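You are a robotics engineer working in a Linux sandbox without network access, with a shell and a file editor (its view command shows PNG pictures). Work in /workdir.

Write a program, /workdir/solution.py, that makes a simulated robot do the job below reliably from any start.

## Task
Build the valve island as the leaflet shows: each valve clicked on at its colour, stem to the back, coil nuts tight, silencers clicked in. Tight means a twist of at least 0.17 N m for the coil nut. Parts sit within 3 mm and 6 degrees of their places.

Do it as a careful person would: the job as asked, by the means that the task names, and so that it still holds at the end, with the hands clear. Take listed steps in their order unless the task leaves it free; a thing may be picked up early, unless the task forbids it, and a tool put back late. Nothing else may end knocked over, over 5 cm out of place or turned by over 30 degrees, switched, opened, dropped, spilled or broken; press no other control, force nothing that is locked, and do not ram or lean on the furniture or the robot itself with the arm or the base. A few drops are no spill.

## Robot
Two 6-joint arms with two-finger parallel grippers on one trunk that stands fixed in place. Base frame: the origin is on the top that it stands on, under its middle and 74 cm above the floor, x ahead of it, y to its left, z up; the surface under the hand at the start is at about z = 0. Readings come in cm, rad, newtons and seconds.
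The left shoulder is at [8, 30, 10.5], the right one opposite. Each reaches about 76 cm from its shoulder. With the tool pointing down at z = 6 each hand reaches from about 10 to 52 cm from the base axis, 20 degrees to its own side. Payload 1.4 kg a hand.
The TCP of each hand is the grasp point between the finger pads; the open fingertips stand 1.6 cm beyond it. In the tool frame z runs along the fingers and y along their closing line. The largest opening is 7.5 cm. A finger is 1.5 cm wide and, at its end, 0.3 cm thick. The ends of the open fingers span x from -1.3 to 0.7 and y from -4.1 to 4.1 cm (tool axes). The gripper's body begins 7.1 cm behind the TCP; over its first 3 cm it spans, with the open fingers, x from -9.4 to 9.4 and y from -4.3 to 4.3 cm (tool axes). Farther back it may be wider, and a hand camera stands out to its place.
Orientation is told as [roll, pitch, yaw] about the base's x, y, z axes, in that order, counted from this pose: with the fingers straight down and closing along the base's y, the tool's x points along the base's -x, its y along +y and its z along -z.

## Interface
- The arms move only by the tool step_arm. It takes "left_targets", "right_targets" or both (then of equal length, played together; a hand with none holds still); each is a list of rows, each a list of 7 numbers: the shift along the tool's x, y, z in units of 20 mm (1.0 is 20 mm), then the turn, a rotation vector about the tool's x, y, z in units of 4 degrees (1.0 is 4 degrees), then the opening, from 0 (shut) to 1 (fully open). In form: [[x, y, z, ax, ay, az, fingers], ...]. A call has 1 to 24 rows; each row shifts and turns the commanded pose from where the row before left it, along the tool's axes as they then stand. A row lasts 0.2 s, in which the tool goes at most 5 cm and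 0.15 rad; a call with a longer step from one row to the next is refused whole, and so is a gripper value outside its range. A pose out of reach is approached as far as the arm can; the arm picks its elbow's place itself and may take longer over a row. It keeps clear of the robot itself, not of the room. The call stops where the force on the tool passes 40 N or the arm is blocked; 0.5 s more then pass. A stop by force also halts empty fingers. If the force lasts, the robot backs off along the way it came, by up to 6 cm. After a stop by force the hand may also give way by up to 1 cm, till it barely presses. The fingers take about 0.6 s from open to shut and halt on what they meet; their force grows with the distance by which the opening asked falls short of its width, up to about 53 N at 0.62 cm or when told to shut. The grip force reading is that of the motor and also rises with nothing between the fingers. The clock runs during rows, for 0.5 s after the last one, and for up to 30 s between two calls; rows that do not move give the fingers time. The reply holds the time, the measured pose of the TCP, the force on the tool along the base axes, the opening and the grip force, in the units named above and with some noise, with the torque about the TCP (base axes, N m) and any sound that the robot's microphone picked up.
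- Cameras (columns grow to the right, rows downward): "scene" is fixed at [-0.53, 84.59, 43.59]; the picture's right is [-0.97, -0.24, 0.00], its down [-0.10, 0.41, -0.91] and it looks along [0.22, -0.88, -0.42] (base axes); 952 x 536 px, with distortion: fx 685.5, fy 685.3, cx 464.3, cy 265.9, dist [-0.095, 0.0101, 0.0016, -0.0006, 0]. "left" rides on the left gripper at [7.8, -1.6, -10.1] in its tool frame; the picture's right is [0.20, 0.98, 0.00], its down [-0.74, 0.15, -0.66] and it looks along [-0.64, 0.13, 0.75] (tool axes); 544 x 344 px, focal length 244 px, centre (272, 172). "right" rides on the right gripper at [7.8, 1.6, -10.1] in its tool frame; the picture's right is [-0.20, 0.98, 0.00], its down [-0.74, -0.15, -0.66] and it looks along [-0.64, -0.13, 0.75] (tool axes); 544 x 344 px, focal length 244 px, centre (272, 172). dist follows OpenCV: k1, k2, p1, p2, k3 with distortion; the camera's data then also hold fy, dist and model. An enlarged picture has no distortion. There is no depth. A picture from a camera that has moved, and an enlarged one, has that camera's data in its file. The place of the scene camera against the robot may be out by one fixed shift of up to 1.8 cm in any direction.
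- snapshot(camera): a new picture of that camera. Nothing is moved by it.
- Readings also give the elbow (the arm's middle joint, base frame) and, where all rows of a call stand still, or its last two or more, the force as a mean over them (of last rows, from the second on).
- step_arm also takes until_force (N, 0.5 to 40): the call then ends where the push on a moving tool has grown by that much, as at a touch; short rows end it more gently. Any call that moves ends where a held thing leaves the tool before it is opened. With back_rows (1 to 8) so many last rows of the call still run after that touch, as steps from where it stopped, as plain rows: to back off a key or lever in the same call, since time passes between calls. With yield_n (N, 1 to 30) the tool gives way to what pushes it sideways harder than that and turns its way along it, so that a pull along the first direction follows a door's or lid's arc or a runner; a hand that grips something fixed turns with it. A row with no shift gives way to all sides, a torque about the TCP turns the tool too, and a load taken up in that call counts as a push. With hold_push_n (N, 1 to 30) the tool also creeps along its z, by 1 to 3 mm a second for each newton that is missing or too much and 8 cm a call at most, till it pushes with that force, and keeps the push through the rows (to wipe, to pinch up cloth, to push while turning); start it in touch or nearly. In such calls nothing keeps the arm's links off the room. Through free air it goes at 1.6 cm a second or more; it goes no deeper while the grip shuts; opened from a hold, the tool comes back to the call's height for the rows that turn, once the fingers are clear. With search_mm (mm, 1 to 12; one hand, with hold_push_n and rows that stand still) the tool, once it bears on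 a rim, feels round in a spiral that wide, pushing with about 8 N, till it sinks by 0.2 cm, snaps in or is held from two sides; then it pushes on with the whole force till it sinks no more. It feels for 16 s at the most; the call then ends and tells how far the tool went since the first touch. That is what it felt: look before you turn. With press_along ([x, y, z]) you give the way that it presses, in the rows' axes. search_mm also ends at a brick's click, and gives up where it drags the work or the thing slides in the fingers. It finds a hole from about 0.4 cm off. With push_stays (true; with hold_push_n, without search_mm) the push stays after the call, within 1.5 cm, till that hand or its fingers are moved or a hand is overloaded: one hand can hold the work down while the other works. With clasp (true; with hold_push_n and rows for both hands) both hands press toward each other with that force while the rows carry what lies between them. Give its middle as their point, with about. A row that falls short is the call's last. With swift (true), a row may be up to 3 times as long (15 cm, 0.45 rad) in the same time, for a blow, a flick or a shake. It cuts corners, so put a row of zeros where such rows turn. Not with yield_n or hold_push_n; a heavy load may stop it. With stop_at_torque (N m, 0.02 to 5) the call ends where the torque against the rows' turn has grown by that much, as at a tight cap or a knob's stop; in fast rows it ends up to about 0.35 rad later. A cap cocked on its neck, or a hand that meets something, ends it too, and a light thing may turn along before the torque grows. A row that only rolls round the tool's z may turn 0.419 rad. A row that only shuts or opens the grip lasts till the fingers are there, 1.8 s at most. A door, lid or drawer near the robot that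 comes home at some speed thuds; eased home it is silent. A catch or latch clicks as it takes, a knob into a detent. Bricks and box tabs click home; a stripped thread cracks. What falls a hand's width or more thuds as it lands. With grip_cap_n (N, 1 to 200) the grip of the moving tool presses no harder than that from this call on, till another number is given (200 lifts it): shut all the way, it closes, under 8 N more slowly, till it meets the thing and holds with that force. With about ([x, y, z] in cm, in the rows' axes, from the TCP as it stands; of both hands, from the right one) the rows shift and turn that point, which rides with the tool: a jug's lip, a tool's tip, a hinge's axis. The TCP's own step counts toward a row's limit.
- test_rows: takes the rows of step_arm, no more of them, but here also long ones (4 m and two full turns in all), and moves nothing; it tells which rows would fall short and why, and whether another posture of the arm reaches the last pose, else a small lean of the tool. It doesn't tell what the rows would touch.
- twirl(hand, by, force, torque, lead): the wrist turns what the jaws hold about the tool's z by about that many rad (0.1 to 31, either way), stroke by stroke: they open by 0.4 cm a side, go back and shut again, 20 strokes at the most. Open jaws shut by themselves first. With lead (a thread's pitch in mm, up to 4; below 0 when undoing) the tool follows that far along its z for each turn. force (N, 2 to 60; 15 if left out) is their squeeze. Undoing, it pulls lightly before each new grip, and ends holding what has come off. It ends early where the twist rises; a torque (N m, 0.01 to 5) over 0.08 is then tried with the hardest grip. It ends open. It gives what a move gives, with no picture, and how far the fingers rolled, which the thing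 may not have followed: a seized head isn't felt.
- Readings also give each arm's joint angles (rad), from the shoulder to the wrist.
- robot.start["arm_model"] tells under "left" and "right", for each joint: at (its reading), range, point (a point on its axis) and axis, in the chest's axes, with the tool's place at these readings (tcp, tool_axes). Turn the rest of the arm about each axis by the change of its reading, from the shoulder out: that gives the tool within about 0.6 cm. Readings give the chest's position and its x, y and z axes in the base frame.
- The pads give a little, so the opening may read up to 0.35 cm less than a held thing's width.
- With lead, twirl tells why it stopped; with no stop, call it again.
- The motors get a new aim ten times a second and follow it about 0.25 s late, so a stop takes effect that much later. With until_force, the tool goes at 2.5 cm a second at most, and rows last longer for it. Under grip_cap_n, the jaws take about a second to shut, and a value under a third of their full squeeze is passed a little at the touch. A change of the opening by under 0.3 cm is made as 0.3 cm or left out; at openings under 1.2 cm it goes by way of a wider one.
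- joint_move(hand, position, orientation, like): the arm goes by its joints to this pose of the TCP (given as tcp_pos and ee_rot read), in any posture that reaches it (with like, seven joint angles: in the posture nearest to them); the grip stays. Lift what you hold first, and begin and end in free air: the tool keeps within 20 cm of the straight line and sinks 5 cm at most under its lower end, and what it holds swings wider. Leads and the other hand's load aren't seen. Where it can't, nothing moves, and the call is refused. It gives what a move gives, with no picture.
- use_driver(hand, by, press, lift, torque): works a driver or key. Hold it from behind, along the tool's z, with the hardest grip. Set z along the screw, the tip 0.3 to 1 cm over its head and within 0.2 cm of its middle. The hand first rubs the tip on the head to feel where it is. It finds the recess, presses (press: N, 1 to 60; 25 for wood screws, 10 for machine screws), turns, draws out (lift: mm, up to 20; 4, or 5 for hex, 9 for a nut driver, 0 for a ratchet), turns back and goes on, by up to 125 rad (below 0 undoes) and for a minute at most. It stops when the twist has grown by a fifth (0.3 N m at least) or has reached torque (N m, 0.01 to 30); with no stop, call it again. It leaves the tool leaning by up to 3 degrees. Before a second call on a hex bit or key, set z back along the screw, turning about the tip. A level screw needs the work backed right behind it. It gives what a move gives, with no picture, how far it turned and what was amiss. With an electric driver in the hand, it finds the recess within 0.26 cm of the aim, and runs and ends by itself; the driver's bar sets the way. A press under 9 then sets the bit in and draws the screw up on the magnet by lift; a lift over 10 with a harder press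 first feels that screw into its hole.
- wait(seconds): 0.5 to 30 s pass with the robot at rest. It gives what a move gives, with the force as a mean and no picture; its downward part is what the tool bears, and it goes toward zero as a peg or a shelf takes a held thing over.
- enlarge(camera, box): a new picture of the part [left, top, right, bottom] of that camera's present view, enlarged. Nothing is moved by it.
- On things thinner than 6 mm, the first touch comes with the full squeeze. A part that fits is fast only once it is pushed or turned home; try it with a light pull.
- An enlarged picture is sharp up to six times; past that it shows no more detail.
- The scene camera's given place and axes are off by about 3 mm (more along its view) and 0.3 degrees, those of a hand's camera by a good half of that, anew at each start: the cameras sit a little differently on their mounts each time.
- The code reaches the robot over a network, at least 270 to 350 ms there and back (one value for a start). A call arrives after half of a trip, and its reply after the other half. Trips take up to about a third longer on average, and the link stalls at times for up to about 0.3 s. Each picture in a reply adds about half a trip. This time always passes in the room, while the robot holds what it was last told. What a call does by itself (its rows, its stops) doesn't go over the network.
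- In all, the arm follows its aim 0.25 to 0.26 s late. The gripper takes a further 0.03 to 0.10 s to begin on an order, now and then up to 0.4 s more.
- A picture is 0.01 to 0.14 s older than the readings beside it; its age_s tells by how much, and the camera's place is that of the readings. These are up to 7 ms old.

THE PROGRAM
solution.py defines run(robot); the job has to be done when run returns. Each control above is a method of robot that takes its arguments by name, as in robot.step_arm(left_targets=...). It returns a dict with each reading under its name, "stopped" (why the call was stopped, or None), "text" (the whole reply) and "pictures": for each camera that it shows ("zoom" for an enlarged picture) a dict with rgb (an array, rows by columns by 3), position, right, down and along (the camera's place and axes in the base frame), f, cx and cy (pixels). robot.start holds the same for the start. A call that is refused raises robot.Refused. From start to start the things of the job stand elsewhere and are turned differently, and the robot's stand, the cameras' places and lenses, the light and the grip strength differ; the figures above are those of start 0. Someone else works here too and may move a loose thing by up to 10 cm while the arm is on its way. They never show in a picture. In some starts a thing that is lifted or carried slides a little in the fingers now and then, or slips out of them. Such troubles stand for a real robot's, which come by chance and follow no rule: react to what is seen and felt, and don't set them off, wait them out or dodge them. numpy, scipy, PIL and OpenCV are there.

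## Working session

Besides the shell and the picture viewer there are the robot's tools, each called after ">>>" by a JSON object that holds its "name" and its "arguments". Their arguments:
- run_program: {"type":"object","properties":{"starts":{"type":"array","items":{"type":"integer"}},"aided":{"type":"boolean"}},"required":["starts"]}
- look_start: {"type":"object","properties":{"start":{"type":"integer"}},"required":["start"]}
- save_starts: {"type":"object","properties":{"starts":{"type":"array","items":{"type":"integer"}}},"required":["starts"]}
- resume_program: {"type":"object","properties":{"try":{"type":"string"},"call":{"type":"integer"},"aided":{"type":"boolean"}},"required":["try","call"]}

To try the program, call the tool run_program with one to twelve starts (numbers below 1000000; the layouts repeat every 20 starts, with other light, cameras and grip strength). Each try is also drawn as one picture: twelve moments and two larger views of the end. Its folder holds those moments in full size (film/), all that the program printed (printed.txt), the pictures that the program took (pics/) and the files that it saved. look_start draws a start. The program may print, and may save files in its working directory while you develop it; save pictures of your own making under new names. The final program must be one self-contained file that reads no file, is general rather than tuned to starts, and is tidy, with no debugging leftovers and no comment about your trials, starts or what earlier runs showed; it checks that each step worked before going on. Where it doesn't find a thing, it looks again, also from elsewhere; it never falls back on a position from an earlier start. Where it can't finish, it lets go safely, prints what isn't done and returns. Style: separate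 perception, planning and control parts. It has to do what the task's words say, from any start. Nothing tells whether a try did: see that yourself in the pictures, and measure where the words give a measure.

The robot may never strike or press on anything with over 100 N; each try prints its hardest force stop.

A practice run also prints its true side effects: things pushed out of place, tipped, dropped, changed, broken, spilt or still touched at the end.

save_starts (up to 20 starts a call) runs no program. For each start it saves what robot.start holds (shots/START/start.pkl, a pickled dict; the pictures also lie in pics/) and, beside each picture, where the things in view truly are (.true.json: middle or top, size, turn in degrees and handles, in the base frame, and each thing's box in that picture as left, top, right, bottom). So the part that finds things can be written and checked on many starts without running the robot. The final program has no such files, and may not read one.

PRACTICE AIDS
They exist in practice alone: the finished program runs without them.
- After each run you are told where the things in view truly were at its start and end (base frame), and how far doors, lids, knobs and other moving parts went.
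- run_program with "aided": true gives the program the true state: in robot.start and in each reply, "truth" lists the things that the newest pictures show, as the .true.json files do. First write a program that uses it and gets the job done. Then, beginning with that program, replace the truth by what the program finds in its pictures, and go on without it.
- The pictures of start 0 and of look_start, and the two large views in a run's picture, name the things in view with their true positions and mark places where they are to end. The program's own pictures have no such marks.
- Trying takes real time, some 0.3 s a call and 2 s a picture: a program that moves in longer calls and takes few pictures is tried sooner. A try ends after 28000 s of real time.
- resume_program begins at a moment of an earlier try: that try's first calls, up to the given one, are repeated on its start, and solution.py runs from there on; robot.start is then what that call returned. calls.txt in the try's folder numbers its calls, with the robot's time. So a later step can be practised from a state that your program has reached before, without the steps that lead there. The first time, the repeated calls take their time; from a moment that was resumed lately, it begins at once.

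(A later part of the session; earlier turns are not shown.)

```bash
cd /workdir; cat src/f_kinematics.py src/h_control.py
```

```text
# ======================================================================================
# Kinematics of the arms, and their calibration against the manifold
# ======================================================================================

HANDS = ("left", "right")
TOOL_DOWN = np.diag([-1.0, 1.0, -1.0])
STIFFNESS = np.array([80.0, 80.0, 80.0, 10.0, 10.0, 10.0])


def about(axis, angles):
    """Rotations about one of the three axes, for an array of angles."""
    i, j = (axis + 1) % 3, (axis + 2) % 3
    R = np.zeros((*np.shape(angles), 3, 3))
    R[..., axis, axis] = 1
    R[..., i, i] = R[..., j, j] = np.cos(angles)
    R[..., j, i] = np.sin(angles)
    R[..., i, j] = -R[..., j, i]
    return R


def read_pose(reply, hand):
    roll, pitch, yaw = reply[hand + "_ee_rot"]
    return frame(reply[hand + "_tcp_pos"], about(2, yaw) @ about(1, pitch) @ about(0, roll) @ TOOL_DOWN)


def read_camera(picture):
    u, _, v = np.linalg.svd(np.c_[picture["right"], picture["down"], picture["along"]])
    return frame(picture["position"], u @ v)


class Chain:
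    """An arm with a waist, three pitch joints and a wrist whose two axes meet. Works on arrays of postures."""

    def __init__(self, model, chest):
        used = [i for i, (low, high) in enumerate(model["range"]) if high > low]
        at, points, axes, self.limits = (np.array(model[k], float)[used] for k in ("at", "point", "axis", "range"))
        self.signs = np.sign([axes[0, 2], 1, 1, 1, axes[4, 0], axes[5, 2]])
        self.base = (points[0] + chest) * (1, 1, 0)
        wrist = points[5] + axes[5] * ((points[4] - points[5]) @ axes[5])
        upper, fore = points[2] - points[1], points[3] - points[2]
        self.shoulder = np.array([np.hypot(*(points[1] - points[0])[:2]), points[1, 2] + chest[2]])
        self.lengths = [np.linalg.norm(link) for link in (upper, fore, wrist - points[3])]
        self.crook = angle_between(upper, fore) - at[2]
        self.tool = np.array(model["tool_axes"]) @ (model["tcp"] - wrist)

    def joints(self, q):
        """Where the shoulder, the elbow, the forearm's end and the wrist are."""
        slopes = np.cumsum(q[..., 1:4], axis=-1) + (0, self.crook, 0)
        links = np.stack([np.sin(slopes), np.cos(slopes)], axis=-1) * np.array(self.lengths)[:, None]
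        planar = self.shoulder + np.cumsum(np.concatenate([0 * links[..., :1, :], links], axis=-2), axis=-2)
        waist = self.signs[0] * q[..., :1]
        return self.base + np.stack([planar[..., 0] * np.cos(waist), planar[..., 0] * np.sin(waist), planar[..., 1]], -1)

    def wrist_axes(self, q):
        return about(2, self.signs[0] * q[..., 0]) @ about(1, q[..., 1:4].sum(-1) - math.pi)

    def forward(self, q):
        T = np.zeros((*q.shape[:-1], 4, 4))
        T[..., :3, :3] = (self.wrist_axes(q) @ about(0, self.signs[4] * (q[..., 4] - math.pi / 2))
                          @ about(2, self.signs[5] * q[..., 5]) @ TOOL_DOWN)
        T[..., :3, 3] = self.joints(q)[..., 3, :] + T[..., :3, :3] @ self.tool
        T[..., 3, 3] = 1
        return T

    def backward(self, T):
        """The postures for tool poses, whatever the joints' limits."""
        wrist = T[..., :3, 3] - T[..., :3, :3] @ self.tool - self.base
        waist = np.arctan2(wrist[..., 1], wrist[..., 0])
        R = about(2, -waist) @ T[..., :3, :3] @ TOOL_DOWN
        pitch = np.arctan2(R[..., 0, 2], R[..., 2, 2]) + math.pi
        lean, roll = -np.arcsin(np.clip(R[..., 1, 2], -1, 1)), np.arctan2(R[..., 1, 0], R[..., 1, 1])
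        upper, fore, drop = self.lengths
        out = np.hypot(wrist[..., 0], wrist[..., 1]) - drop * np.sin(pitch) - self.shoulder[0]
        up = wrist[..., 2] - drop * np.cos(pitch) - self.shoulder[1]
        bend = np.arccos(np.clip((out ** 2 + up ** 2 - upper ** 2 - fore ** 2) / (2 * upper * fore), -1, 1))
        shoulder = np.arctan2(out, up) - np.arctan2(fore * np.sin(bend), upper + fore * np.cos(bend))
        elbow = bend - self.crook
        return self.signs * np.stack([waist, shoulder, elbow, pitch - shoulder - elbow, lean, roll], -1) + (
            0, 0, 0, 0, math.pi / 2, 0)

    def margin(self, q):
        """How far postures are from the nearest limit of a joint, or from a stretched elbow."""
        return np.minimum(np.minimum(q - self.limits[:, 0], self.limits[:, 1] - q).min(-1), q[..., 2] - 0.55)

    def slope(self, q, point):
        """How a point of the tool moves with each joint."""
        poses = self.forward(q + 1e-5 * np.eye(7, 6))
        places = poses[:, :3, :3] @ point + poses[:, :3, 3]
        return (places[:6] - places[6]) / 1e-5

    def wind_up(self, q, force, point):
        """How far the joints' aims must lead for the tool to press with a force (N) at a point of its own."""
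        return self.slope(q, point) @ force / 100 / STIFFNESS


class Calibration:
    """Where the tools and their cameras truly are for given readings; learnt from sights of the manifold.

    The state holds the manifold's place and turn, then for each arm six joint offsets, a shift and
    a small step of the camera on its mount.
    """

    RESIDUE = spread(0.09, 0.35 * DEG)

    def __init__(self, start):
        self.chains = {h: Chain(start["arm_model"][h], np.array(start["chest position"])) for h in HANDS}
        self.mounts = {h: inverse(read_pose(start, h)) @ read_camera(start["pictures"][h]) for h in HANDS}
        self.rest = {h: self.chains[h].backward(read_pose(start, h)) for h in HANDS}
        arm = np.r_[np.array([1, 1, 1.5, 3.5, 3, 1.5]) * DEG, [0.35] * 3, [0.15] * 3, [0.2 * DEG] * 3]
        self.state, self.covariance = np.zeros(33), np.diag(np.r_[30, 30, 0.3, arm, arm] ** 2)

    def _terms(self, hand, state=None):
        terms = (self.state if state is None else state)[3 + 15 * HANDS.index(hand):][:15]
        rest = self.chains[hand].forward(self.rest[hand] + np.outer((0, 1), terms[:6]))[:, :3, 3]
        return terms[:6], terms[6:9] + rest[0] - rest[1], terms[9:]

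    def manifold(self, state=None):
        x, y, turn = (self.state if state is None else state)[:3]
        return frame((x, y, 0), about(2, turn))

    def tool(self, hand, q, state=None):
        offsets, shift, _ = self._terms(hand, state)
        T = self.chains[hand].forward(q + offsets)
        T[..., :3, 3] += shift
        return T

    def mount(self, hand, state=None):
        return self.mounts[hand] @ from_step(self._terms(hand, state)[2])

    def camera(self, hand, q, state=None):
        return self.tool(hand, q, state) @ self.mount(hand, state)

    def posture(self, hand, T):
        """The readings at which the tool truly is at the given poses."""
        offsets, shift, _ = self._terms(hand)
        T = np.array(T)
        T[..., :3, 3] -= shift
        return self.chains[hand].backward(T) - offsets

    def expect(self, hand, q, state=None):
        """The manifold's pose in the camera, its change with the state, and the noise of that model."""
        state = self.state if state is None else state
        seen = [inverse(self.camera(hand, q, x)) @ self.manifold(x) for x in state + 1e-5 * np.eye(34, 33, -1)]
        slope = np.array([to_step(inverse(seen[0]) @ T) for T in seen[1:]]).T / 1e-5
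        lever = adjoint(inverse(self.manifold(state)) @ self.tool(hand, q, state))
        return seen[0], slope, lever @ self.RESIDUE @ lever.T

    def doubt(self, hand, q):
        """Covariance of a small step of the manifold, as that camera would see it."""
        _, slope, noise = self.expect(hand, q)
        return slope @ self.covariance @ slope.T + noise

    def learn(self, hand, q, seen, covariance):
        """Takes in the manifold's pose as one camera saw it."""
        state = self.state
        for _ in range(3):
            expected, slope, noise = self.expect(hand, q, state)
            gain = self.covariance @ slope.T @ np.linalg.inv(slope @ self.covariance @ slope.T + noise + covariance)
            state = self.state + gain @ (to_step(inverse(expected) @ seen) + slope @ (state - self.state))
        self.state = state
        self.covariance = self.covariance - gain @ slope @ self.covariance
        self.covariance = (self.covariance + self.covariance.T) / 2

    def blend(self, hand, q, seen, covariance):
        """The likeliest pose of the manifold in the camera, from a sight of it and from the model."""
        expected, _, noise = self.expect(hand, q)
        return expected @ from_step(noise @ np.linalg.solve(noise + covariance, to_step(inverse(expected) @ seen)))


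# ======================================================================================
# Control: moving an arm whose joints are soft and have friction
# ======================================================================================

FULL_OPENING = 7.5


class Trouble(Exception):
    """A step did not go as planned."""


class Friction:
    """How far each joint's aim leads it at rest: a bias, plus a band in the direction that it last moved."""

    BANDS = np.array([0.005, 0.016, 0.017, 0.018, 0.011, 0.013])

    def __init__(self):
        self.state = np.c_[np.zeros(6), self.BANDS]
        self.covariance = np.array([np.diag([0.3 * b, 0.3 * b]) ** 2 for b in self.BANDS])

    def lead(self, sides):
        return self.state[:, 0] + sides * self.state[:, 1]

    def side(self, lead):
        return np.clip((lead - self.state[:, 0]) / self.state[:, 1], -1, 1)

    def learn(self, lead, sides, sliding, travel):
        for j, band in enumerate(self.BANDS):
            change = min(travel, 0.5) + 0.01
            P = self.covariance[j] + change * np.diag([0.4 * band, 0.2 * band]) ** 2
            row = np.array([1, sides[j]])
            miss = lead[j] - row @ self.state[j]
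            if abs(sides[j]) == 1 and (sliding[j] or miss * sides[j] > 0):
                gain = P @ row / (row @ P @ row + 0.0007 ** 2)
                self.state[j] += gain * miss
                P = P - np.outer(gain, row @ P)
            self.state[j, 1] = np.clip(self.state[j, 1], 0.4 * band, 2 * band)
            self.covariance[j] = P


class Arm:
    """One arm. Postures are readings of the joints; poses are true poses, as far as they are known."""

    def __init__(self, robot, hand, calibration):
        self.robot, self.hand, self.calibration = robot, hand, calibration
        self.chain, self.friction = calibration.chains[hand], Friction()
        self.opening, self.clicked, self.in_step = FULL_OPENING, False, True
        self.aim, self.trim = read_pose(robot.start, hand), np.eye(4)
        self._read(robot.start)

    def _read(self, reply):
        self.reply = reply
        self.q = self.chain.backward(read_pose(reply, self.hand))
        self.width = reply[self.hand + "_width"]
        self.clicked = self.clicked or "snap" in reply["text"] or "click" in reply["text"]

    @property
    def pose(self):
        return self.trim @ self.calibration.tool(self.hand, self.q)

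    def posture(self, T):
        return self.calibration.posture(self.hand, inverse(self.trim) @ T)

    def trim_by(self, shot):
        """Takes the tool's pose from a shot, for as long as the hand stays near."""
        self.trim = shot.tool @ inverse(self.calibration.tool(self.hand, shot.q))

    def _play(self, aims, **options):
        """Plays commanded poses, one row each. Tells whether all of them ran."""
        for first in range(0, len(aims), 24):
            part, rows = aims[first:first + 24], []
            for before, after in zip([self.aim, *part], part):
                step = to_step(inverse(before) @ after)
                rows.append([*(step[:3] / 2).tolist(), *(step[3:] / (4 * DEG)).tolist(), self.opening / FULL_OPENING])
            reply = self.robot.step_arm(**{self.hand + "_targets": rows}, **options)
            self._read(reply)
            self.aim = part[-1]
            if reply["stopped"] or "out of reach" in reply["text"]:
                self._lose_step()
                return False
        return True

    def _lose_step(self):
        """The robot has changed the commanded pose by itself; it now lies near the reading."""
        self.aim, self.in_step = self.chain.forward(self.q), False

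    def get_in_step(self):
        """Makes the commanded pose known again. The hand must be in free air."""
        if not self.in_step:
            position, orientation = self.reply[self.hand + "_tcp_pos"], self.reply[self.hand + "_ee_rot"]
            aim = read_pose(self.reply, self.hand)
            try:
                self._read(self.robot.joint_move(hand=self.hand, position=position, orientation=orientation))
            except self.robot.Refused:
                return
            self.aim, self.in_step = aim, True

    def _aims(self, postures):
        """Commanded poses for joint aims, with no step longer than a row may be."""
        aims = [self.aim]
        for T in self.chain.forward(np.clip(postures, self.chain.limits[:, 0] + 0.003, self.chain.limits[:, 1] - 0.003)):
            distance, angle = separation(aims[-1], T)
            count = int(max(distance / 4.6, angle / 0.14)) + 1
            aims += [between(aims[-1], T, k / count) for k in range(1, count + 1)]
        return aims[1:]

    def follow(self, path, speed, rest=0, free=True, push=0.0):
        """Goes through postures at a speed in cm a row, with the aims leading by the joints' friction.

        Free tells that the hand touches nothing; push is added to the last aim.
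        """
        start, lead = self.q, self.chain.backward(self.aim) - self.q
        path = eased(self.chain, np.vstack([start, path]), speed)
        sides, anchor, aims = 0.7 * self.friction.side(lead), start, []
        for q in path:
            moving = np.abs(q - anchor) > 0.0006
            sides, anchor = np.where(moving, np.sign(q - anchor), sides), np.where(moving, q, anchor)
            aims.append(q + self.friction.lead(sides))
        aims = np.array(aims) + np.linspace(0, 1, len(aims) + 1)[1:, None] * push
        aims = self._aims(aims)
        ran = self._play(aims + aims[-1:] * rest)
        if ran and free:
            travel = np.abs(np.diff(np.vstack([start, path]), axis=0)).sum(0)
            sliding = ((self.q - start) * sides > 0.001) | (travel > 0.1)
            self.friction.learn(self.chain.backward(self.aim) - self.q, sides, sliding, travel.max())
        return ran

    def line(self, T, speed=1.5, **options):
        """Goes straight to a pose."""
        start = self.pose
        return self.follow(self.posture([between(start, T, s) for s in np.linspace(0, 1, 7)[1:]]), speed, **options)

    def settle(self, T, within, tries=6):
        """Works the tool to a pose that is near, in pulses that just overcome the joints' friction."""
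        for _ in range(tries):
            start, error, way = self.q, self.posture(T) - self.q, T[:3, 3] - self.pose[:3, 3]
            if np.linalg.norm(way * (1, 1, 0.3)) < within and np.abs(error[3:]).max() < 0.012:
                return
            slope = self.chain.slope(start, np.zeros(3))
            error[3:] *= np.abs(error[3:]) > 0.008
            error[:3] = np.linalg.solve(slope[:3].T, way - error[3:] @ slope[3:])
            error[:3] *= np.abs(error[:3]) * np.linalg.norm(slope[:3], axis=1) > 0.02
            sides = np.sign(error)
            pulse = start + 0.7 * error + self.friction.lead(sides)
            if not self._play(self._aims(np.array([pulse] * 3 + [start + error + self.friction.lead(0)]))):
                return
            self.friction.learn(pulse - self.q, sides, (self.q - start) * sides > 0.001, 0.03)

    def press(self, T, force, point, rows=4):
        """Aims at a pose, and beyond it so far that a point of the tool presses with a force."""
        q = self.posture(T)
        push = self.chain.wind_up(q, force, point)
        aim = q + push + self.friction.lead(np.clip(push / 0.005, -1, 1))
        aims = self._aims(np.linspace(self.chain.backward(self.aim), aim, rows + 1)[1:])
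        return self._play(aims + aims[-1:])

    def relax(self):
        """Lets the joints' aims rest where the joints are."""
        aims = np.linspace(self.chain.backward(self.aim), self.q + self.friction.lead(0), 4)[1:]
        self._play(self._aims(aims))

    def fingers(self, opening, force=None):
        self.opening = float(np.clip(opening, 0, FULL_OPENING))
        options = {} if force is None else {"grip_cap_n": force}
        self._play([self.aim] * 3, **options)


def eased(chain, path, speed):
    """Postures along a path, one a row, that start and end gently."""
    share = np.linspace(0, len(path) - 1, 8 * len(path))
    fine = np.array([np.interp(share, np.arange(len(path)), column) for column in path.T]).T
    steps = np.maximum(np.linalg.norm(np.diff(chain.forward(fine)[:, :3, 3], axis=0), axis=1),
                       25 * np.linalg.norm(np.diff(fine, axis=0), axis=1))
    along = np.r_[0, np.cumsum(steps + 1e-9)]
    count = int(along[-1] / speed) + min(4, 1 + int(2 * along[-1] / speed))
    pace = np.minimum(np.minimum(np.arange(count) + 1.5, count - np.arange(count)), 4)
    marks = np.cumsum(pace) / pace.sum() * along[-1]
    return np.array([np.interp(marks, along, column) for column in fine.T]).T
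```

```bash
cd /workdir; cat src/i_skills.py
```

```text
# ======================================================================================
# Control: looking, travelling, taking and setting down
# ======================================================================================

SURVEY = np.array([[0.5, -0.3, 1.9, 1.4, 2.3, -1.8], [0.5, 0, 1.7, 1.3, 1.1, 1.8], [0.2, 0, 1.7, 1.3, 0.9, 1.6],
                   [0, -0.3, 1.9, 1.4, 1.2, 1.3], [-0.5, 0, 1.5, 1.3, 1.3, 1.3], [-0.6, -0.1, 1.7, 1.4, 1.1, 1.8]])
RISEN = np.array([0, 0, 1.55, 1.35, 1.57, 0])
SHUT, TRAVEL_SPEED = 0.4, 3.5
FIRM_GRIP, SOFT_GRIP = 200, 14


class Worker:
    """The two arms with their cameras. One arm works at a time; the other is parked."""

    def __init__(self, robot):
        self.robot, self.calibration = robot, Calibration(robot.start)
        self.scene, self.random = Scene(self.calibration), np.random.default_rng(0)
        self.arms = {hand: Arm(robot, hand, self.calibration) for hand in HANDS}
        self.lenses = {hand: lens_of(robot.start["pictures"][hand]) for hand in HANDS}
        self.balance, self.held = {}, None

    def room(self, arm, without=None):
        return Room(self.scene, arm.hand, {hand: other.q for hand, other in self.arms.items()}, without)

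    def shoot(self, arm, points=None):
        """Takes a picture; if points are given, one that is enlarged round them."""
        if points is None:
            picture = self.robot.snapshot(camera=arm.hand)["pictures"][arm.hand]
        else:
            box = zoom_box(self.lenses[arm.hand], moved(inverse(self.calibration.camera(arm.hand, arm.q)), points))
            picture = self.robot.enlarge(camera=arm.hand, box=box)["pictures"]["zoom"]
        shot = Shot(picture, arm.hand, arm.width, self.calibration, self.balance.get(arm.hand))
        if points is None:
            self.balance[arm.hand] = shot.view.balance
        keep(shot, picture)  #dev
        return shot

    def travel(self, arm, q, opening=None):
        """Takes an arm to a posture by a free route, after parking the other."""
        for other in self.arms.values():
            if other is not arm and q is not PARKED:
                self.park(other)
        load = None if self.held is None else moved(self.held.grip, self.held.kind.shape.skin)
        arm.get_in_step()
        arm.trim = np.eye(4)
        widest = arm.width if opening is None else max(arm.width, opening)
        path = self.room(arm).route(arm.q, q, widest, load)
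        if path is None:
            raise Trouble("no free route")
        if opening is not None:
            arm.opening = opening
        if not arm.follow(path, TRAVEL_SPEED, rest=1):
            raise Trouble("the arm was stopped on its way")

    def park(self, arm):
        if np.abs(arm.q - PARKED).max() > 0.1:
            self.travel(arm, PARKED)

    def look_at(self, points, distance, normals=None, hands=HANDS):
        """Takes a picture of points from the best viewpoint of either hand. Returns None if there is none."""
        views = []
        for hand in hands:
            room = Room(self.scene, hand, dict.fromkeys(HANDS, PARKED))
            views.append((*room.viewpoint(self.arms[hand].q, points, distance, self.random, normals), hand))
        _, q, hand = max(views, key=lambda view: view[0])
        if q is None:
            return None
        self.travel(self.arms[hand], q, SHUT)
        shot = self.shoot(self.arms[hand])
        self.scene.sight_manifold(shot)
        return shot

    def survey(self):
        """Looks over the table with both hands, calibrates them on the manifold and finds the parts."""
        scene, shots = self.scene, {hand: [] for hand in HANDS}
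        for hand, arm in self.arms.items():
            arm.opening = SHUT
            arm.follow(RISEN[None], TRAVEL_SPEED)
            for q in SURVEY:
                arm.follow(q[None], TRAVEL_SPEED, rest=1)
                shots[hand].append(self.shoot(arm))
            arm.follow(PARKED[None], TRAVEL_SPEED)
        found = [hand for hand in HANDS if scene.find_manifold(shots[hand])]
        if not found:
            raise Trouble("the manifold was not found")
        for shot in sum((shots[hand] for hand in found), []):
            if shot.sighted is None:
                scene.sight_manifold(shot)
        for hand in sorted(HANDS, key=found.count):
            arm = self.arms[hand]
            for q in manifold_views(scene, hand):
                arm.follow(np.array([READY, q] if np.abs(arm.q - PARKED).max() < 0.1 else [q]), TRAVEL_SPEED, rest=1)
                shot = self.shoot(arm)
                shots[hand].append(shot)
                if hand in found:
                    scene.sight_manifold(shot)
                elif scene.find_manifold([shot]):
                    found.append(hand)
            arm.follow(np.array([READY, PARKED]), TRAVEL_SPEED)
        shots = sum((shots[hand] for hand in found), [])
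        log("survey", found, [s.sighted is not None for s in shots])  #dev
        scene.search(shots, [GASKET])
        scene.find_rack(shots)
        scene.search(shots)
        scene.carve(shots)

    def read_label(self, coil):
        """Looks at the sides of a coil until it is plain which of them has the label."""
        for _ in range(5):
            if coil.label_known:
                return
            sides = np.array([coil.pose @ spin for spin, evidence in zip(spins(4), coil.label) if evidence > -1.5])
            shot = self.look_at((sides @ (-1.41, 0, COIL_HEIGHT / 2, 1))[:, :3], 15, -sides[:, :3, 0])
            if shot is None:
                break
            self.locate(self.arms[shot.hand], coil)
            log("label", coil.label, math.degrees(math.atan2(coil.pose[1, 0], coil.pose[0, 0])) - 90, truth_of(coil))  #dev
        if not coil.label_known:
            raise Trouble("the label of a coil was not found")

    def _opening(self, arm, move):
        """The widest opening for which there is room round a grasp."""
        room, q = self.room(arm, move.part), arm.posture(move.tool)[None]
        openings = np.minimum(move.width + np.array([2.0, 1.5, 1.1, LEAST_GAP]), FULL_OPENING)
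        return next((opening for opening in openings if room.around(q, opening)[0][0] > 0.35), openings[-1])

    def take(self, move):
        """Goes over a part, makes sure of where it is, grips it and lifts it."""
        arm, part, scene = self.arms[move.hand], move.part, self.scene
        rise, grasp = rise_over(part.kind, part.pose), inverse(part.pose) @ move.tool
        self.travel(arm, arm.posture(shifted(move.tool, rise * Z)), self._opening(arm, move))
        planned = part.pose
        self.locate(arm, part)
        tool = part.pose @ grasp
        log("take", part.kind.name, move.hand, "shift", (part.pose - planned)[:3, 3], "q %.2f" % part.quality, truth_of(part))  #dev
        if separation(tool, move.tool)[0] > 0.8 or separation(tool, move.tool)[1] > 12 * DEG:
            raise Trouble("the %s has moved" % part.kind.name)
        arm.line(shifted(tool, rise * Z))
        arm.line(tool, 1.0, rest=1)
        arm.settle(tool, 0.15, tries=3)
        log("  at grasp", (arm.pose - tool)[:3, 3])  #dev
        arm.fingers(0, SOFT_GRIP if part.kind is GASKET else FIRM_GRIP)
        log("  width", arm.width, arm.reply[arm.hand + "_grasp_force"])  #dev
        if abs(arm.width - move.width + 0.1) > 0.4:
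            arm.fingers(move.width + LEAST_GAP)
            arm.line(shifted(tool, rise * Z), free=False)
            raise Trouble("the %s was not gripped well" % part.kind.name)
        part.grip, self.held = inverse(grasp), part
        arm.line(shifted(arm.pose, rise * Z), 1.0, rest=1, free=False)
        self.see_grip(self.shoot(arm, moved(arm.pose @ part.grip, 1.3 * part.kind.shape.corners)))

    def locate(self, arm, part):
        """Finds the pose of a part that lies under the hand."""
        shot = self.shoot(arm, moved(part.pose, part.kind.shape.middle + (part.kind.shape.reach + 1.5) * CROSS))
        fit = fit_part(shot, part.kind.shape, part.pose, resting_doubt(part.pose, 0.4, 6 * DEG), self.scene.surroundings(shot, part))
        show(shot, fit, part.kind.name)  #dev
        if fit.quality < GOOD_PART:
            raise Trouble("the %s is not where it was" % part.kind.name)
        part.pose, part.quality = fit.pose, fit.quality
        if part.kind is COIL:
            part.weigh_label(shot, self.scene.surroundings(shot, part))

    def see_grip(self, shot):
        """Measures how the held part sits in the fingers: near where it was, unless it fits clearly better farther off."""
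        part, tool = self.held, shot.tool
        lever, others = adjoint(inverse(part.grip)), self.scene.surroundings(shot, part)
        near, far = (fit_part(shot, part.kind.shape, tool @ part.grip, lever @ doubt @ lever.T, others) for doubt in (
            spread((0.15, 0.1, 0.15), (0.8 * DEG, 1.5 * DEG, 0.8 * DEG)), spread((0.4, 0.15, 0.4), (1.5 * DEG, 7 * DEG, 1.5 * DEG))))
        fit = far if far.quality > near.quality + 0.04 else near
        log("  grip", "q %.2f %.2f share %.2f" % (near.quality, far.quality, fit.share), to_step(inverse(tool) @ fit.pose @ inverse(part.grip)) * (1, 1, 1, 57, 57, 57))  #dev
        show(shot, fit, part.kind.name)  #dev
        part.grip = inverse(tool) @ fit.pose
        return fit

    def see_seat(self, arm, seat):
        """Measures the hand against the manifold, and the held part in the hand, from one picture."""
        points = np.vstack([moved(seat, CROSS * (4, 7, 1)), moved(arm.pose @ self.held.grip, self.held.kind.shape.corners)])
        shot = self.shoot(arm, points)
        if not self.scene.sight_manifold(shot):
            raise Trouble("the manifold was not seen")
        arm.trim_by(shot)
        self.see_grip(shot)
        return shot

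    def release(self, arm, pose, rise, gap=1.2):
        """Lets go of the held part, which then lies at a pose, and rises."""
        part, self.held = self.held, None
        part.pose, part.grip = pose, None
        arm.fingers(arm.width + gap)
        arm.line(shifted(arm.pose, rise * Z), 1.0, rest=1, free=False)

    def _goal(self, arm, y, above):
        """The tool's pose that has the held part over its seat."""
        kind = self.held.kind
        return nearest_tool(kind, seat_pose(self.scene, kind, y, above), self.held.grip, arm.pose)

    def _height(self, arm, y):
        """How far the held part is above its seat."""
        return (arm.pose @ self.held.grip - seat_pose(self.scene, self.held.kind, y))[2, 3]

    def _push(self, arm, y, above, force):
        return arm.press(self._goal(arm, y, above), -force * Z, self.held.grip[:3, 3])

    def enter(self, arm, y):
        """Brings the held part onto its pins or stem, or into its hole."""
        kind = self.held.kind
        entry, seat = kind.seat.entry, seat_pose(self.scene, kind, y)
        for _ in range(4):
            self.see_seat(arm, seat)
            arm.line(self._goal(arm, y, entry + 0.35), 0.8, rest=1)
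            arm.settle(self._goal(arm, y, entry + 0.35), 0.06, tries=4)
            self.see_seat(arm, seat)
            log("  over", err(self, arm, seat), truth_of(self.held, arm.pose @ self.held.grip))  #dev
            arm.settle(self._goal(arm, y, entry + 0.35), 0.06, tries=4)
            arm.line(self._goal(arm, y, entry - 0.5), 0.3, free=False)
            self._push(arm, y, entry - 0.5, 4)
            log("  entered", err(self, arm, seat), arm.reply[arm.hand + "_ft_force"])  #dev
            if self._height(arm, y) < entry - 0.25 or kind.seat.push:
                return
            arm.relax()
            arm.line(shifted(arm.pose, Z), 0.8, rest=1, free=False)
        raise Trouble("the %s does not go on" % kind.name)

    def set_down(self, move):
        arm, part = self.arms[move.hand], self.held
        tool = nearest_tool(part.kind, move.place.pose, part.grip, move.put)
        self.travel(arm, arm.posture(shifted(tool, move.place.rise * Z)))
        arm.line(shifted(tool, -0.15 * Z), 0.8, rest=1, free=False)
        self.release(arm, move.place.pose, move.place.rise)
```

```bash
cd /workdir; cat src/e_scene.py; cat dev/e4.py dev/e5.py
```

```text
# ======================================================================================
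# Perception: the scene as it is known from all pictures
# ======================================================================================

GOOD_PART, GOOD_MANIFOLD = 0.55, 0.55
WORK_ZONE = 37


class Part:
    """A part. While it is held, grip is its pose in the tool's frame; once it is mounted, seat is its y on the manifold."""

    def __init__(self, kind, pose, quality):
        self.kind, self.pose, self.quality = kind, pose, quality
        self.grip, self.seat = None, None
        self.label = np.zeros(4)

    @property
    def mounted(self):
        return self.seat is not None

    @property
    def middle(self):
        return moved(self.pose, self.kind.body)

    @property
    def label_known(self):
        second, first = np.sort(self.label)[-2:]
        return first - second > 1.2

    def weigh_label(self, shot, others):
        """Adds a picture's evidence on a coil's label, and turns the pose so that the label is on its -x face."""
        self.label += label_evidence(shot, self.pose, others)
        side = int(self.label.argmax())
        self.pose, self.label = self.pose @ spins(4)[side], np.roll(self.label, -side)


class Clutter:
    """What else stands on the table: wherever no picture has shown the bare mat, or a known thing, behind a place."""

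    CELL = 0.5
    LEVELS = np.array([0.3, 1.0, 2.0, 3.5, 5.0, 7.0, 9.0, 11.0, 13.0])

    def __init__(self):
        axes = [np.arange(low, high, self.CELL) for low, high in zip(FIELD_LOW, FIELD_HIGH)]
        self.upright = np.stack(np.meshgrid(*axes, self.LEVELS, indexing="ij"), -1).astype(np.float32)
        self.leaning = self.upright + np.outer(self.LEVELS / LEAFLET_SLOPE, X).astype(np.float32)
        self.unseen = np.ones((2, *self.upright.shape[:3]), bool)
        self._field = None

    def carve(self, shot, known, held=()):
        mat = cv2.morphologyEx((shot.colours.like("mat") > 0.5).astype(np.uint8), cv2.MORPH_OPEN, round_kernel(5))
        tape = (shot.colours.like("yellow") > 0.3) & cv2.dilate(mat, round_kernel(21))
        floor = cv2.morphologyEx(mat | tape | shot.covered(known), cv2.MORPH_CLOSE, round_kernel(5))
        floor = (floor > 0) & ~shot.covered(shot.hand_bodies() + list(held))
        for points, unseen in zip((self.upright, self.leaning), self.unseen):
            pixels = shot.pixels(points[unseen])
            free = shot.view.inside(pixels)
            free[free] = floor[tuple(pixels[free, ::-1].astype(int).T)]
            unseen[unseen] = ~free
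        self._field = None

    def heights(self):
        """Columns where something may stand, and slopes where a leaflet may lean."""
        columns = np.r_[0, self.LEVELS[1:], self.LEVELS[-1] + 1][np.cumprod(self.unseen[0], axis=2).sum(2)]
        columns = ndimage.grey_opening(columns, size=(2, 2))
        leaning = ndimage.binary_opening(self.unseen[1].all(2), np.ones((3, 16)))
        leaning[:int((24 - FIELD_LOW[0]) / self.CELL)] = False
        columns[ndimage.binary_dilation(leaning, np.ones((11, 3)))] = 0
        behind = np.cumsum(np.cumsum(leaning, axis=0) > 0, axis=0) * self.CELL
        return np.where(behind > 0, np.minimum(behind * LEAFLET_SLOPE, 27), columns)

    def distance(self, points):
        if self._field is None:
            heights = self.heights()[..., None]
            empty = (np.arange(64) * self.CELL > heights) | (heights == 0)
            self._field = (ndimage.distance_transform_edt(empty) * self.CELL - 0.25).astype(np.float32)
        index = (points - np.r_[FIELD_LOW, 0]) / self.CELL
        return ndimage.map_coordinates(self._field, index.T, order=1, mode="nearest")


class Scene:
    def __init__(self, calibration):
        self.calibration = calibration
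        self.colours, self.manifold_shape, self.rack = None, None, None
        self.parts, self.clutter = [], Clutter()

    @property
    def manifold(self):
        return self.calibration.manifold()

    def fixtures(self):
        return [(self.manifold_shape, self.manifold)] + ([] if self.rack is None else [(RACK, self.rack)])

    def bodies(self, without=None):
        """The known things, but for the table and for what is held."""
        return self.fixtures() + [(p.kind.shape, p.pose) for p in self.parts if p is not without and p.grip is None]

    def surroundings(self, shot, without=None):
        """Everything that shows in a shot, but for one part."""
        held = [(p.kind.shape, shot.tool @ p.grip) for p in self.parts if p.grip is not None and p is not without]
        return shot.hand_bodies() + self.bodies(without) + held + [(TABLE, np.eye(4))]

    def loose(self, kind):
        return [p for p in self.parts if p.kind is kind and not p.mounted]

    def missing(self, kind):
        return NEEDED[kind] - sum(p.kind is kind for p in self.parts)

    def find_manifold(self, shots):
        """Looks for the manifold by its tabs and takes in the best sight of it."""
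        lever = adjoint(frame((-3.4, 0, DECK)))
        doubt, sights = lever @ spread((0.3, 0.3, 0.8), (4 * DEG, 4 * DEG, 2 * DEG)) @ lever.T, []
        for shot in shots:
            others = shot.hand_bodies() + [(TABLE, np.eye(4))]
            for pose, order in manifold_guesses(shot):
                if self.colours in (None, order):
                    fit = fit_model(shot.view, shot.camera, manifold_shape(order), pose, doubt, others)
                    if fit.quality > GOOD_MANIFOLD and fit.count > 100:
                        sights.append((fit.quality * math.sqrt(fit.count), fit, shot, order))
        if not sights:
            return False
        _, fit, shot, order = max(sights, key=lambda sight: sight[0])
        if self.colours is None:
            self.colours, self.manifold_shape = order, manifold_shape(order)
            self.calibration.state[:3] = *fit.pose[:2, 3], math.atan2(fit.pose[1, 0], fit.pose[0, 0])
        self._learn(shot, fit)
        return True

    def sight_manifold(self, shot):
        """Fits the manifold where it is expected, and learns from that where the camera is."""
        doubt = 6 * self.calibration.doubt(shot.hand, shot.q)
        island, members = self.manifold_shape, [self.manifold_shape]
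        for part in self.parts:
            if part.mounted and part.kind in VALVES.values():
                island = island.joined(part.kind.shape, part.kind.seated(part.seat))
                members.append(part.kind.shape)
        others = [body for body in self.surroundings(shot) if body[0] not in members]
        fit = fit_model(shot.view, shot.camera, island, self.manifold, doubt, others)
        show(shot, fit)  #dev
        if fit.quality > GOOD_MANIFOLD and fit.count > 80:
            self._learn(shot, fit)
        return shot.sighted is not None

    def _learn(self, shot, fit):
        seen = inverse(shot.camera) @ fit.pose
        self.calibration.learn(shot.hand, shot.q, seen, fit.covariance)
        shot.sighted = self.calibration.blend(shot.hand, shot.q, seen, fit.covariance)
        for part in self.parts:
            if part.mounted:
                part.pose = self.manifold @ part.kind.seated(part.seat)

    def _ways(self, kind, place, fallen):
        """The ways in which a part that is seen at a place may rest, each with the height of what carries it."""
        if self.rack is None:
            at_rack = kind is GASKET
        else:
            at_rack = RACK.distance(moved(inverse(self.rack), place[None]))[0] < 2.5
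        levels = {0.0}
        if fallen:
            firm = [(p.kind.shape, p.pose) for p in self.parts if p.mounted] + self.fixtures()
            depths = [cast(firm, place * (1, 1, 0) + offset + 20 * Z, -Z[None])[0][0] for offset in (0, X, -X, Y, -Y)]
            levels |= {round(20 - depth, 1) for depth in depths if np.isfinite(depth)}
        ways = {(n, level) for n in range(len(kind.rests) if fallen else kind.usual) for level in levels}
        if kind is SILENCER or (kind is GASKET and at_rack):
            ways.discard((0, 0.0))
        if at_rack and kind.stored:
            ways.add((0, kind.stored))
        return sorted(ways)

    def _judge(self, kind, pose, shots, without=None):
        """Fits a guess in the first shot and checks it in the two others that show it best."""
        def fitted(shot, start, shift, yaw):
            return fit_part(shot, kind.shape, start, resting_doubt(start, shift, yaw), self.surroundings(shot, without))

        fits = [fitted(shots[0], pose, 0.25, 7 * DEG)]
        pose, middle = fits[0].pose, moved(fits[0].pose, kind.body)
        if fits[0].quality < 0.7 * GOOD_PART or fits[0].share < 0.5:
            return 0.0, pose
        corners = moved(pose, kind.shape.solids[0].corners)
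        showing = [s for s in shots[1:] if s.sees(corners).mean() > 0.8]
        showing.sort(key=lambda s: np.linalg.norm(s.camera[:3, 3] - middle))
        fits += [fit for fit in (fitted(s, pose, 0.2, 4 * DEG) for s in showing[:2]) if fit.share > 0.6]
        places = np.array([moved(fit.pose, kind.body) for fit in fits])
        qualities = np.array([fit.quality for fit in fits])
        mean = np.average(places, axis=0, weights=qualities ** 2 + 1e-9)
        scatter = np.linalg.norm(places - mean, axis=1).mean()
        return (qualities.mean() + qualities.max()) / 2 - 0.3 * max(0, scatter - 0.12), shifted(pose, mean - middle)

    def identify(self, kinds, place, shots, fallen, without=None):
        """The part that best explains a patch of colour in the first shot, or None."""
        others, found = self.surroundings(shots[0], without)[:-1], []
        for kind in kinds:
            for pose, way in resting_guesses(shots[0], kind, place, self._ways(kind, place, fallen), others):
                quality, pose = self._judge(kind, pose, shots, without)
                found.append(Part(kind, pose, quality - (way >= kind.usual) * (0.22 if kind is NUT else 0.04)))
        best = max(found, key=lambda part: part.quality, default=None)
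        return best if best and best.quality > GOOD_PART else None

    def search(self, shots, wanted=tuple(NEEDED), near=None, fallen=False):
        """Looks in shots for the wanted parts that are missing: in the work zone, or round a place."""
        hidden = [shot.covered(self.surroundings(shot), but=("mat", "white", "deck", "mirror")) for shot in shots]
        for colour in dict.fromkeys(kind.colour for kind in wanted if self.missing(kind) > 0):
            kinds = [kind for kind in NEEDED if kind.colour == colour]
            seeds = [(shot, place) for shot, mask in zip(shots, hidden) for place in patches(shot, colour, mask)
                     if self._may_lie_at(place, near)]
            seeds.sort(key=lambda seed: np.linalg.norm(seed[0].camera[:3, 3] - seed[1]))
            found, refused = [], []
            for shot, place in seeds:
                ray = unit(place - shot.camera[:3, 3])[None]
                if (np.isfinite(cast([(p.kind.shape, p.pose) for p in found], shot.camera[:3, 3], ray)[0][0])
                        or sum(np.linalg.norm(place - other) < 2 for other in refused) >= 4):
                    continue
                part = self.identify(kinds, place, [shot] + [s for s in shots if s is not shot], fallen)
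                if part and all(np.linalg.norm(part.middle - p.middle) > 1.7 for p in found + self.parts):
                    found.append(part)
                else:
                    refused.append(place)
            for part in sorted(found, key=lambda p: -p.quality):
                if self.missing(part.kind) > 0:
                    self.parts.append(part)
                    for shot in shots if part.kind is COIL else ():
                        part.weigh_label(shot, self.surroundings(shot, part))

    def _may_lie_at(self, place, near):
        x, y, _ = moved(inverse(self.manifold), place)
        if near is not None:
            return np.linalg.norm(place - near) < 16
        return abs(y) < WORK_ZONE and x < 29 and np.linalg.norm(place[:2]) > 5

    def find_rack(self, shots):
        """Fits the rack under the gaskets that it holds."""
        sights = []
        for gasket, post in itertools.product([p for p in self.loose(GASKET) if p.pose[2, 3] > 1], POSTS):
            pose = frame(gasket.pose[:3, 3] * (1, 1, 0), self.manifold[:3, :3]) @ frame(-Y * post)
            for shot in sorted(shots, key=lambda s: -s.sees(moved(pose, RACK.skin[::10])).mean())[:2]:
                fit = fit_model(shot.view, shot.camera, RACK, pose, resting_doubt(pose, 0.3, 2 * DEG), self.surroundings(shot))
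                sights.append((fit.quality * math.sqrt(fit.count), fit.quality, fit.pose))
        _, quality, pose = max(sights, key=lambda sight: sight[0], default=(0, 0, None))
        self.rack = pose if quality > 0.45 else None

    def carve(self, shots):
        for shot in shots:
            held = [(p.kind.shape, shot.tool @ p.grip) for p in self.parts if p.grip is not None]
            self.clutter.carve(shot, self.bodies(), held)
def tomount(w,kind,ys):
    sc=w.scene
    while True:
        m=plan_move(sc,sc.loose(kind),[seat_of(sc,kind,y) for y in ys],w.random)
        w.take(m);arm=w.arms[m.hand]
        if m.place.final: break
        w.set_down(m)
    tool=nearest_tool(kind,m.place.pose,m.part.grip,m.put)
    w.travel(arm,arm.posture(shifted(tool,m.place.rise*Z)))
    return arm,m
def done(w,arm,y,rise=4):
    part=w.held;sc=w.scene;seat=seat_pose(sc,part.kind,y)
    arm.relax();w.release(arm,seat,rise);part.seat=y
    shot=w.shoot(arm,moved(seat,CROSS*(4,7,4)));sc.sight_manifold(shot);seat=seat_pose(sc,part.kind,y)
    fit=fit_part(shot,part.kind.shape,seat,spread((.05,.05,.4),2*DEG),sc.surroundings(shot,part));show(shot,fit,part.kind.name)
    log('mounted',part.kind.name,'q %.2f'%fit.quality,to_step(inverse(seat)@fit.pose)*(1,1,1,57,57,57),truth_of(part))
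def run(robot):
    w=resumed(robot,'');sc=w.scene
    for p in sc.parts:
        if p.mounted and p.kind is not GASKET: p.pose=seat_pose(sc,p.kind,STATIONS[sc.colours.index(p.kind.colour)])
    for c in sc.loose(COIL): c.label[:]=0;w.read_label(c)
    ys=list(STATIONS)
    while ys:
        arm,m=tomount(w,COIL,ys);y=m.place.y;ys.remove(y);w.enter(arm,y)
        arm.line(w._goal(arm,y,0),.5,free=False);w._push(arm,y,0,3);log('down',err(w,arm,seat_pose(sc,COIL,y)),arm.reply[arm.hand+'_ft_force'])
        done(w,arm,y,5)
    save_state(w,'coils')
    arm,m=tomount(w,NUT,list(STATIONS));y=m.place.y;log('station',y,arm.hand);save_state(w,'nut')
    try: w.enter(arm,y)
    except Trouble: pass
def tomount(w,kind,ys):
    sc=w.scene
    while True:
        m=plan_move(sc,sc.loose(kind),[seat_of(sc,kind,y) for y in ys],w.random)
        w.take(m);arm=w.arms[m.hand]
        if m.place.final: break
        w.set_down(m)
    tool=nearest_tool(kind,m.place.pose,m.part.grip,m.put)
    w.travel(arm,arm.posture(shifted(tool,m.place.rise*Z)))
    return arm,m
def done(w,arm,y,rise=4):
    part=w.held;sc=w.scene;seat=seat_pose(sc,part.kind,y)
    arm.relax();w.release(arm,seat,rise);part.seat=y
    shot=w.shoot(arm,moved(seat,CROSS*(4,7,4)));sc.sight_manifold(shot);seat=seat_pose(sc,part.kind,y)
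    fit=fit_part(shot,part.kind.shape,seat,spread((.05,.05,.4),2*DEG),sc.surroundings(shot,part));show(shot,fit,part.kind.name)
    log('mounted',part.kind.name,'q %.2f'%fit.quality,to_step(inverse(seat)@fit.pose)*(1,1,1,57,57,57),truth_of(part))
def run(robot):
    w=resumed(robot,'');sc=w.scene;arm=w.arms['left'];y=5.8
    w.enter(arm,y);w._push(arm,y,.6,2)
    for k in range(3):
        r=w.robot.twirl(hand='left',by=31,force=20,torque=.22,lead=1.5);arm._read(r);log(r['text']);log(arm.q,arm.pose[:3,3],r['stopped'])
        shot=w.shoot(arm,moved(seat_pose(sc,NUT,y),CROSS*(4,7,4)));sc.sight_manifold(shot);log(truth_of(w.held,seat_pose(sc,NUT,y)))
```

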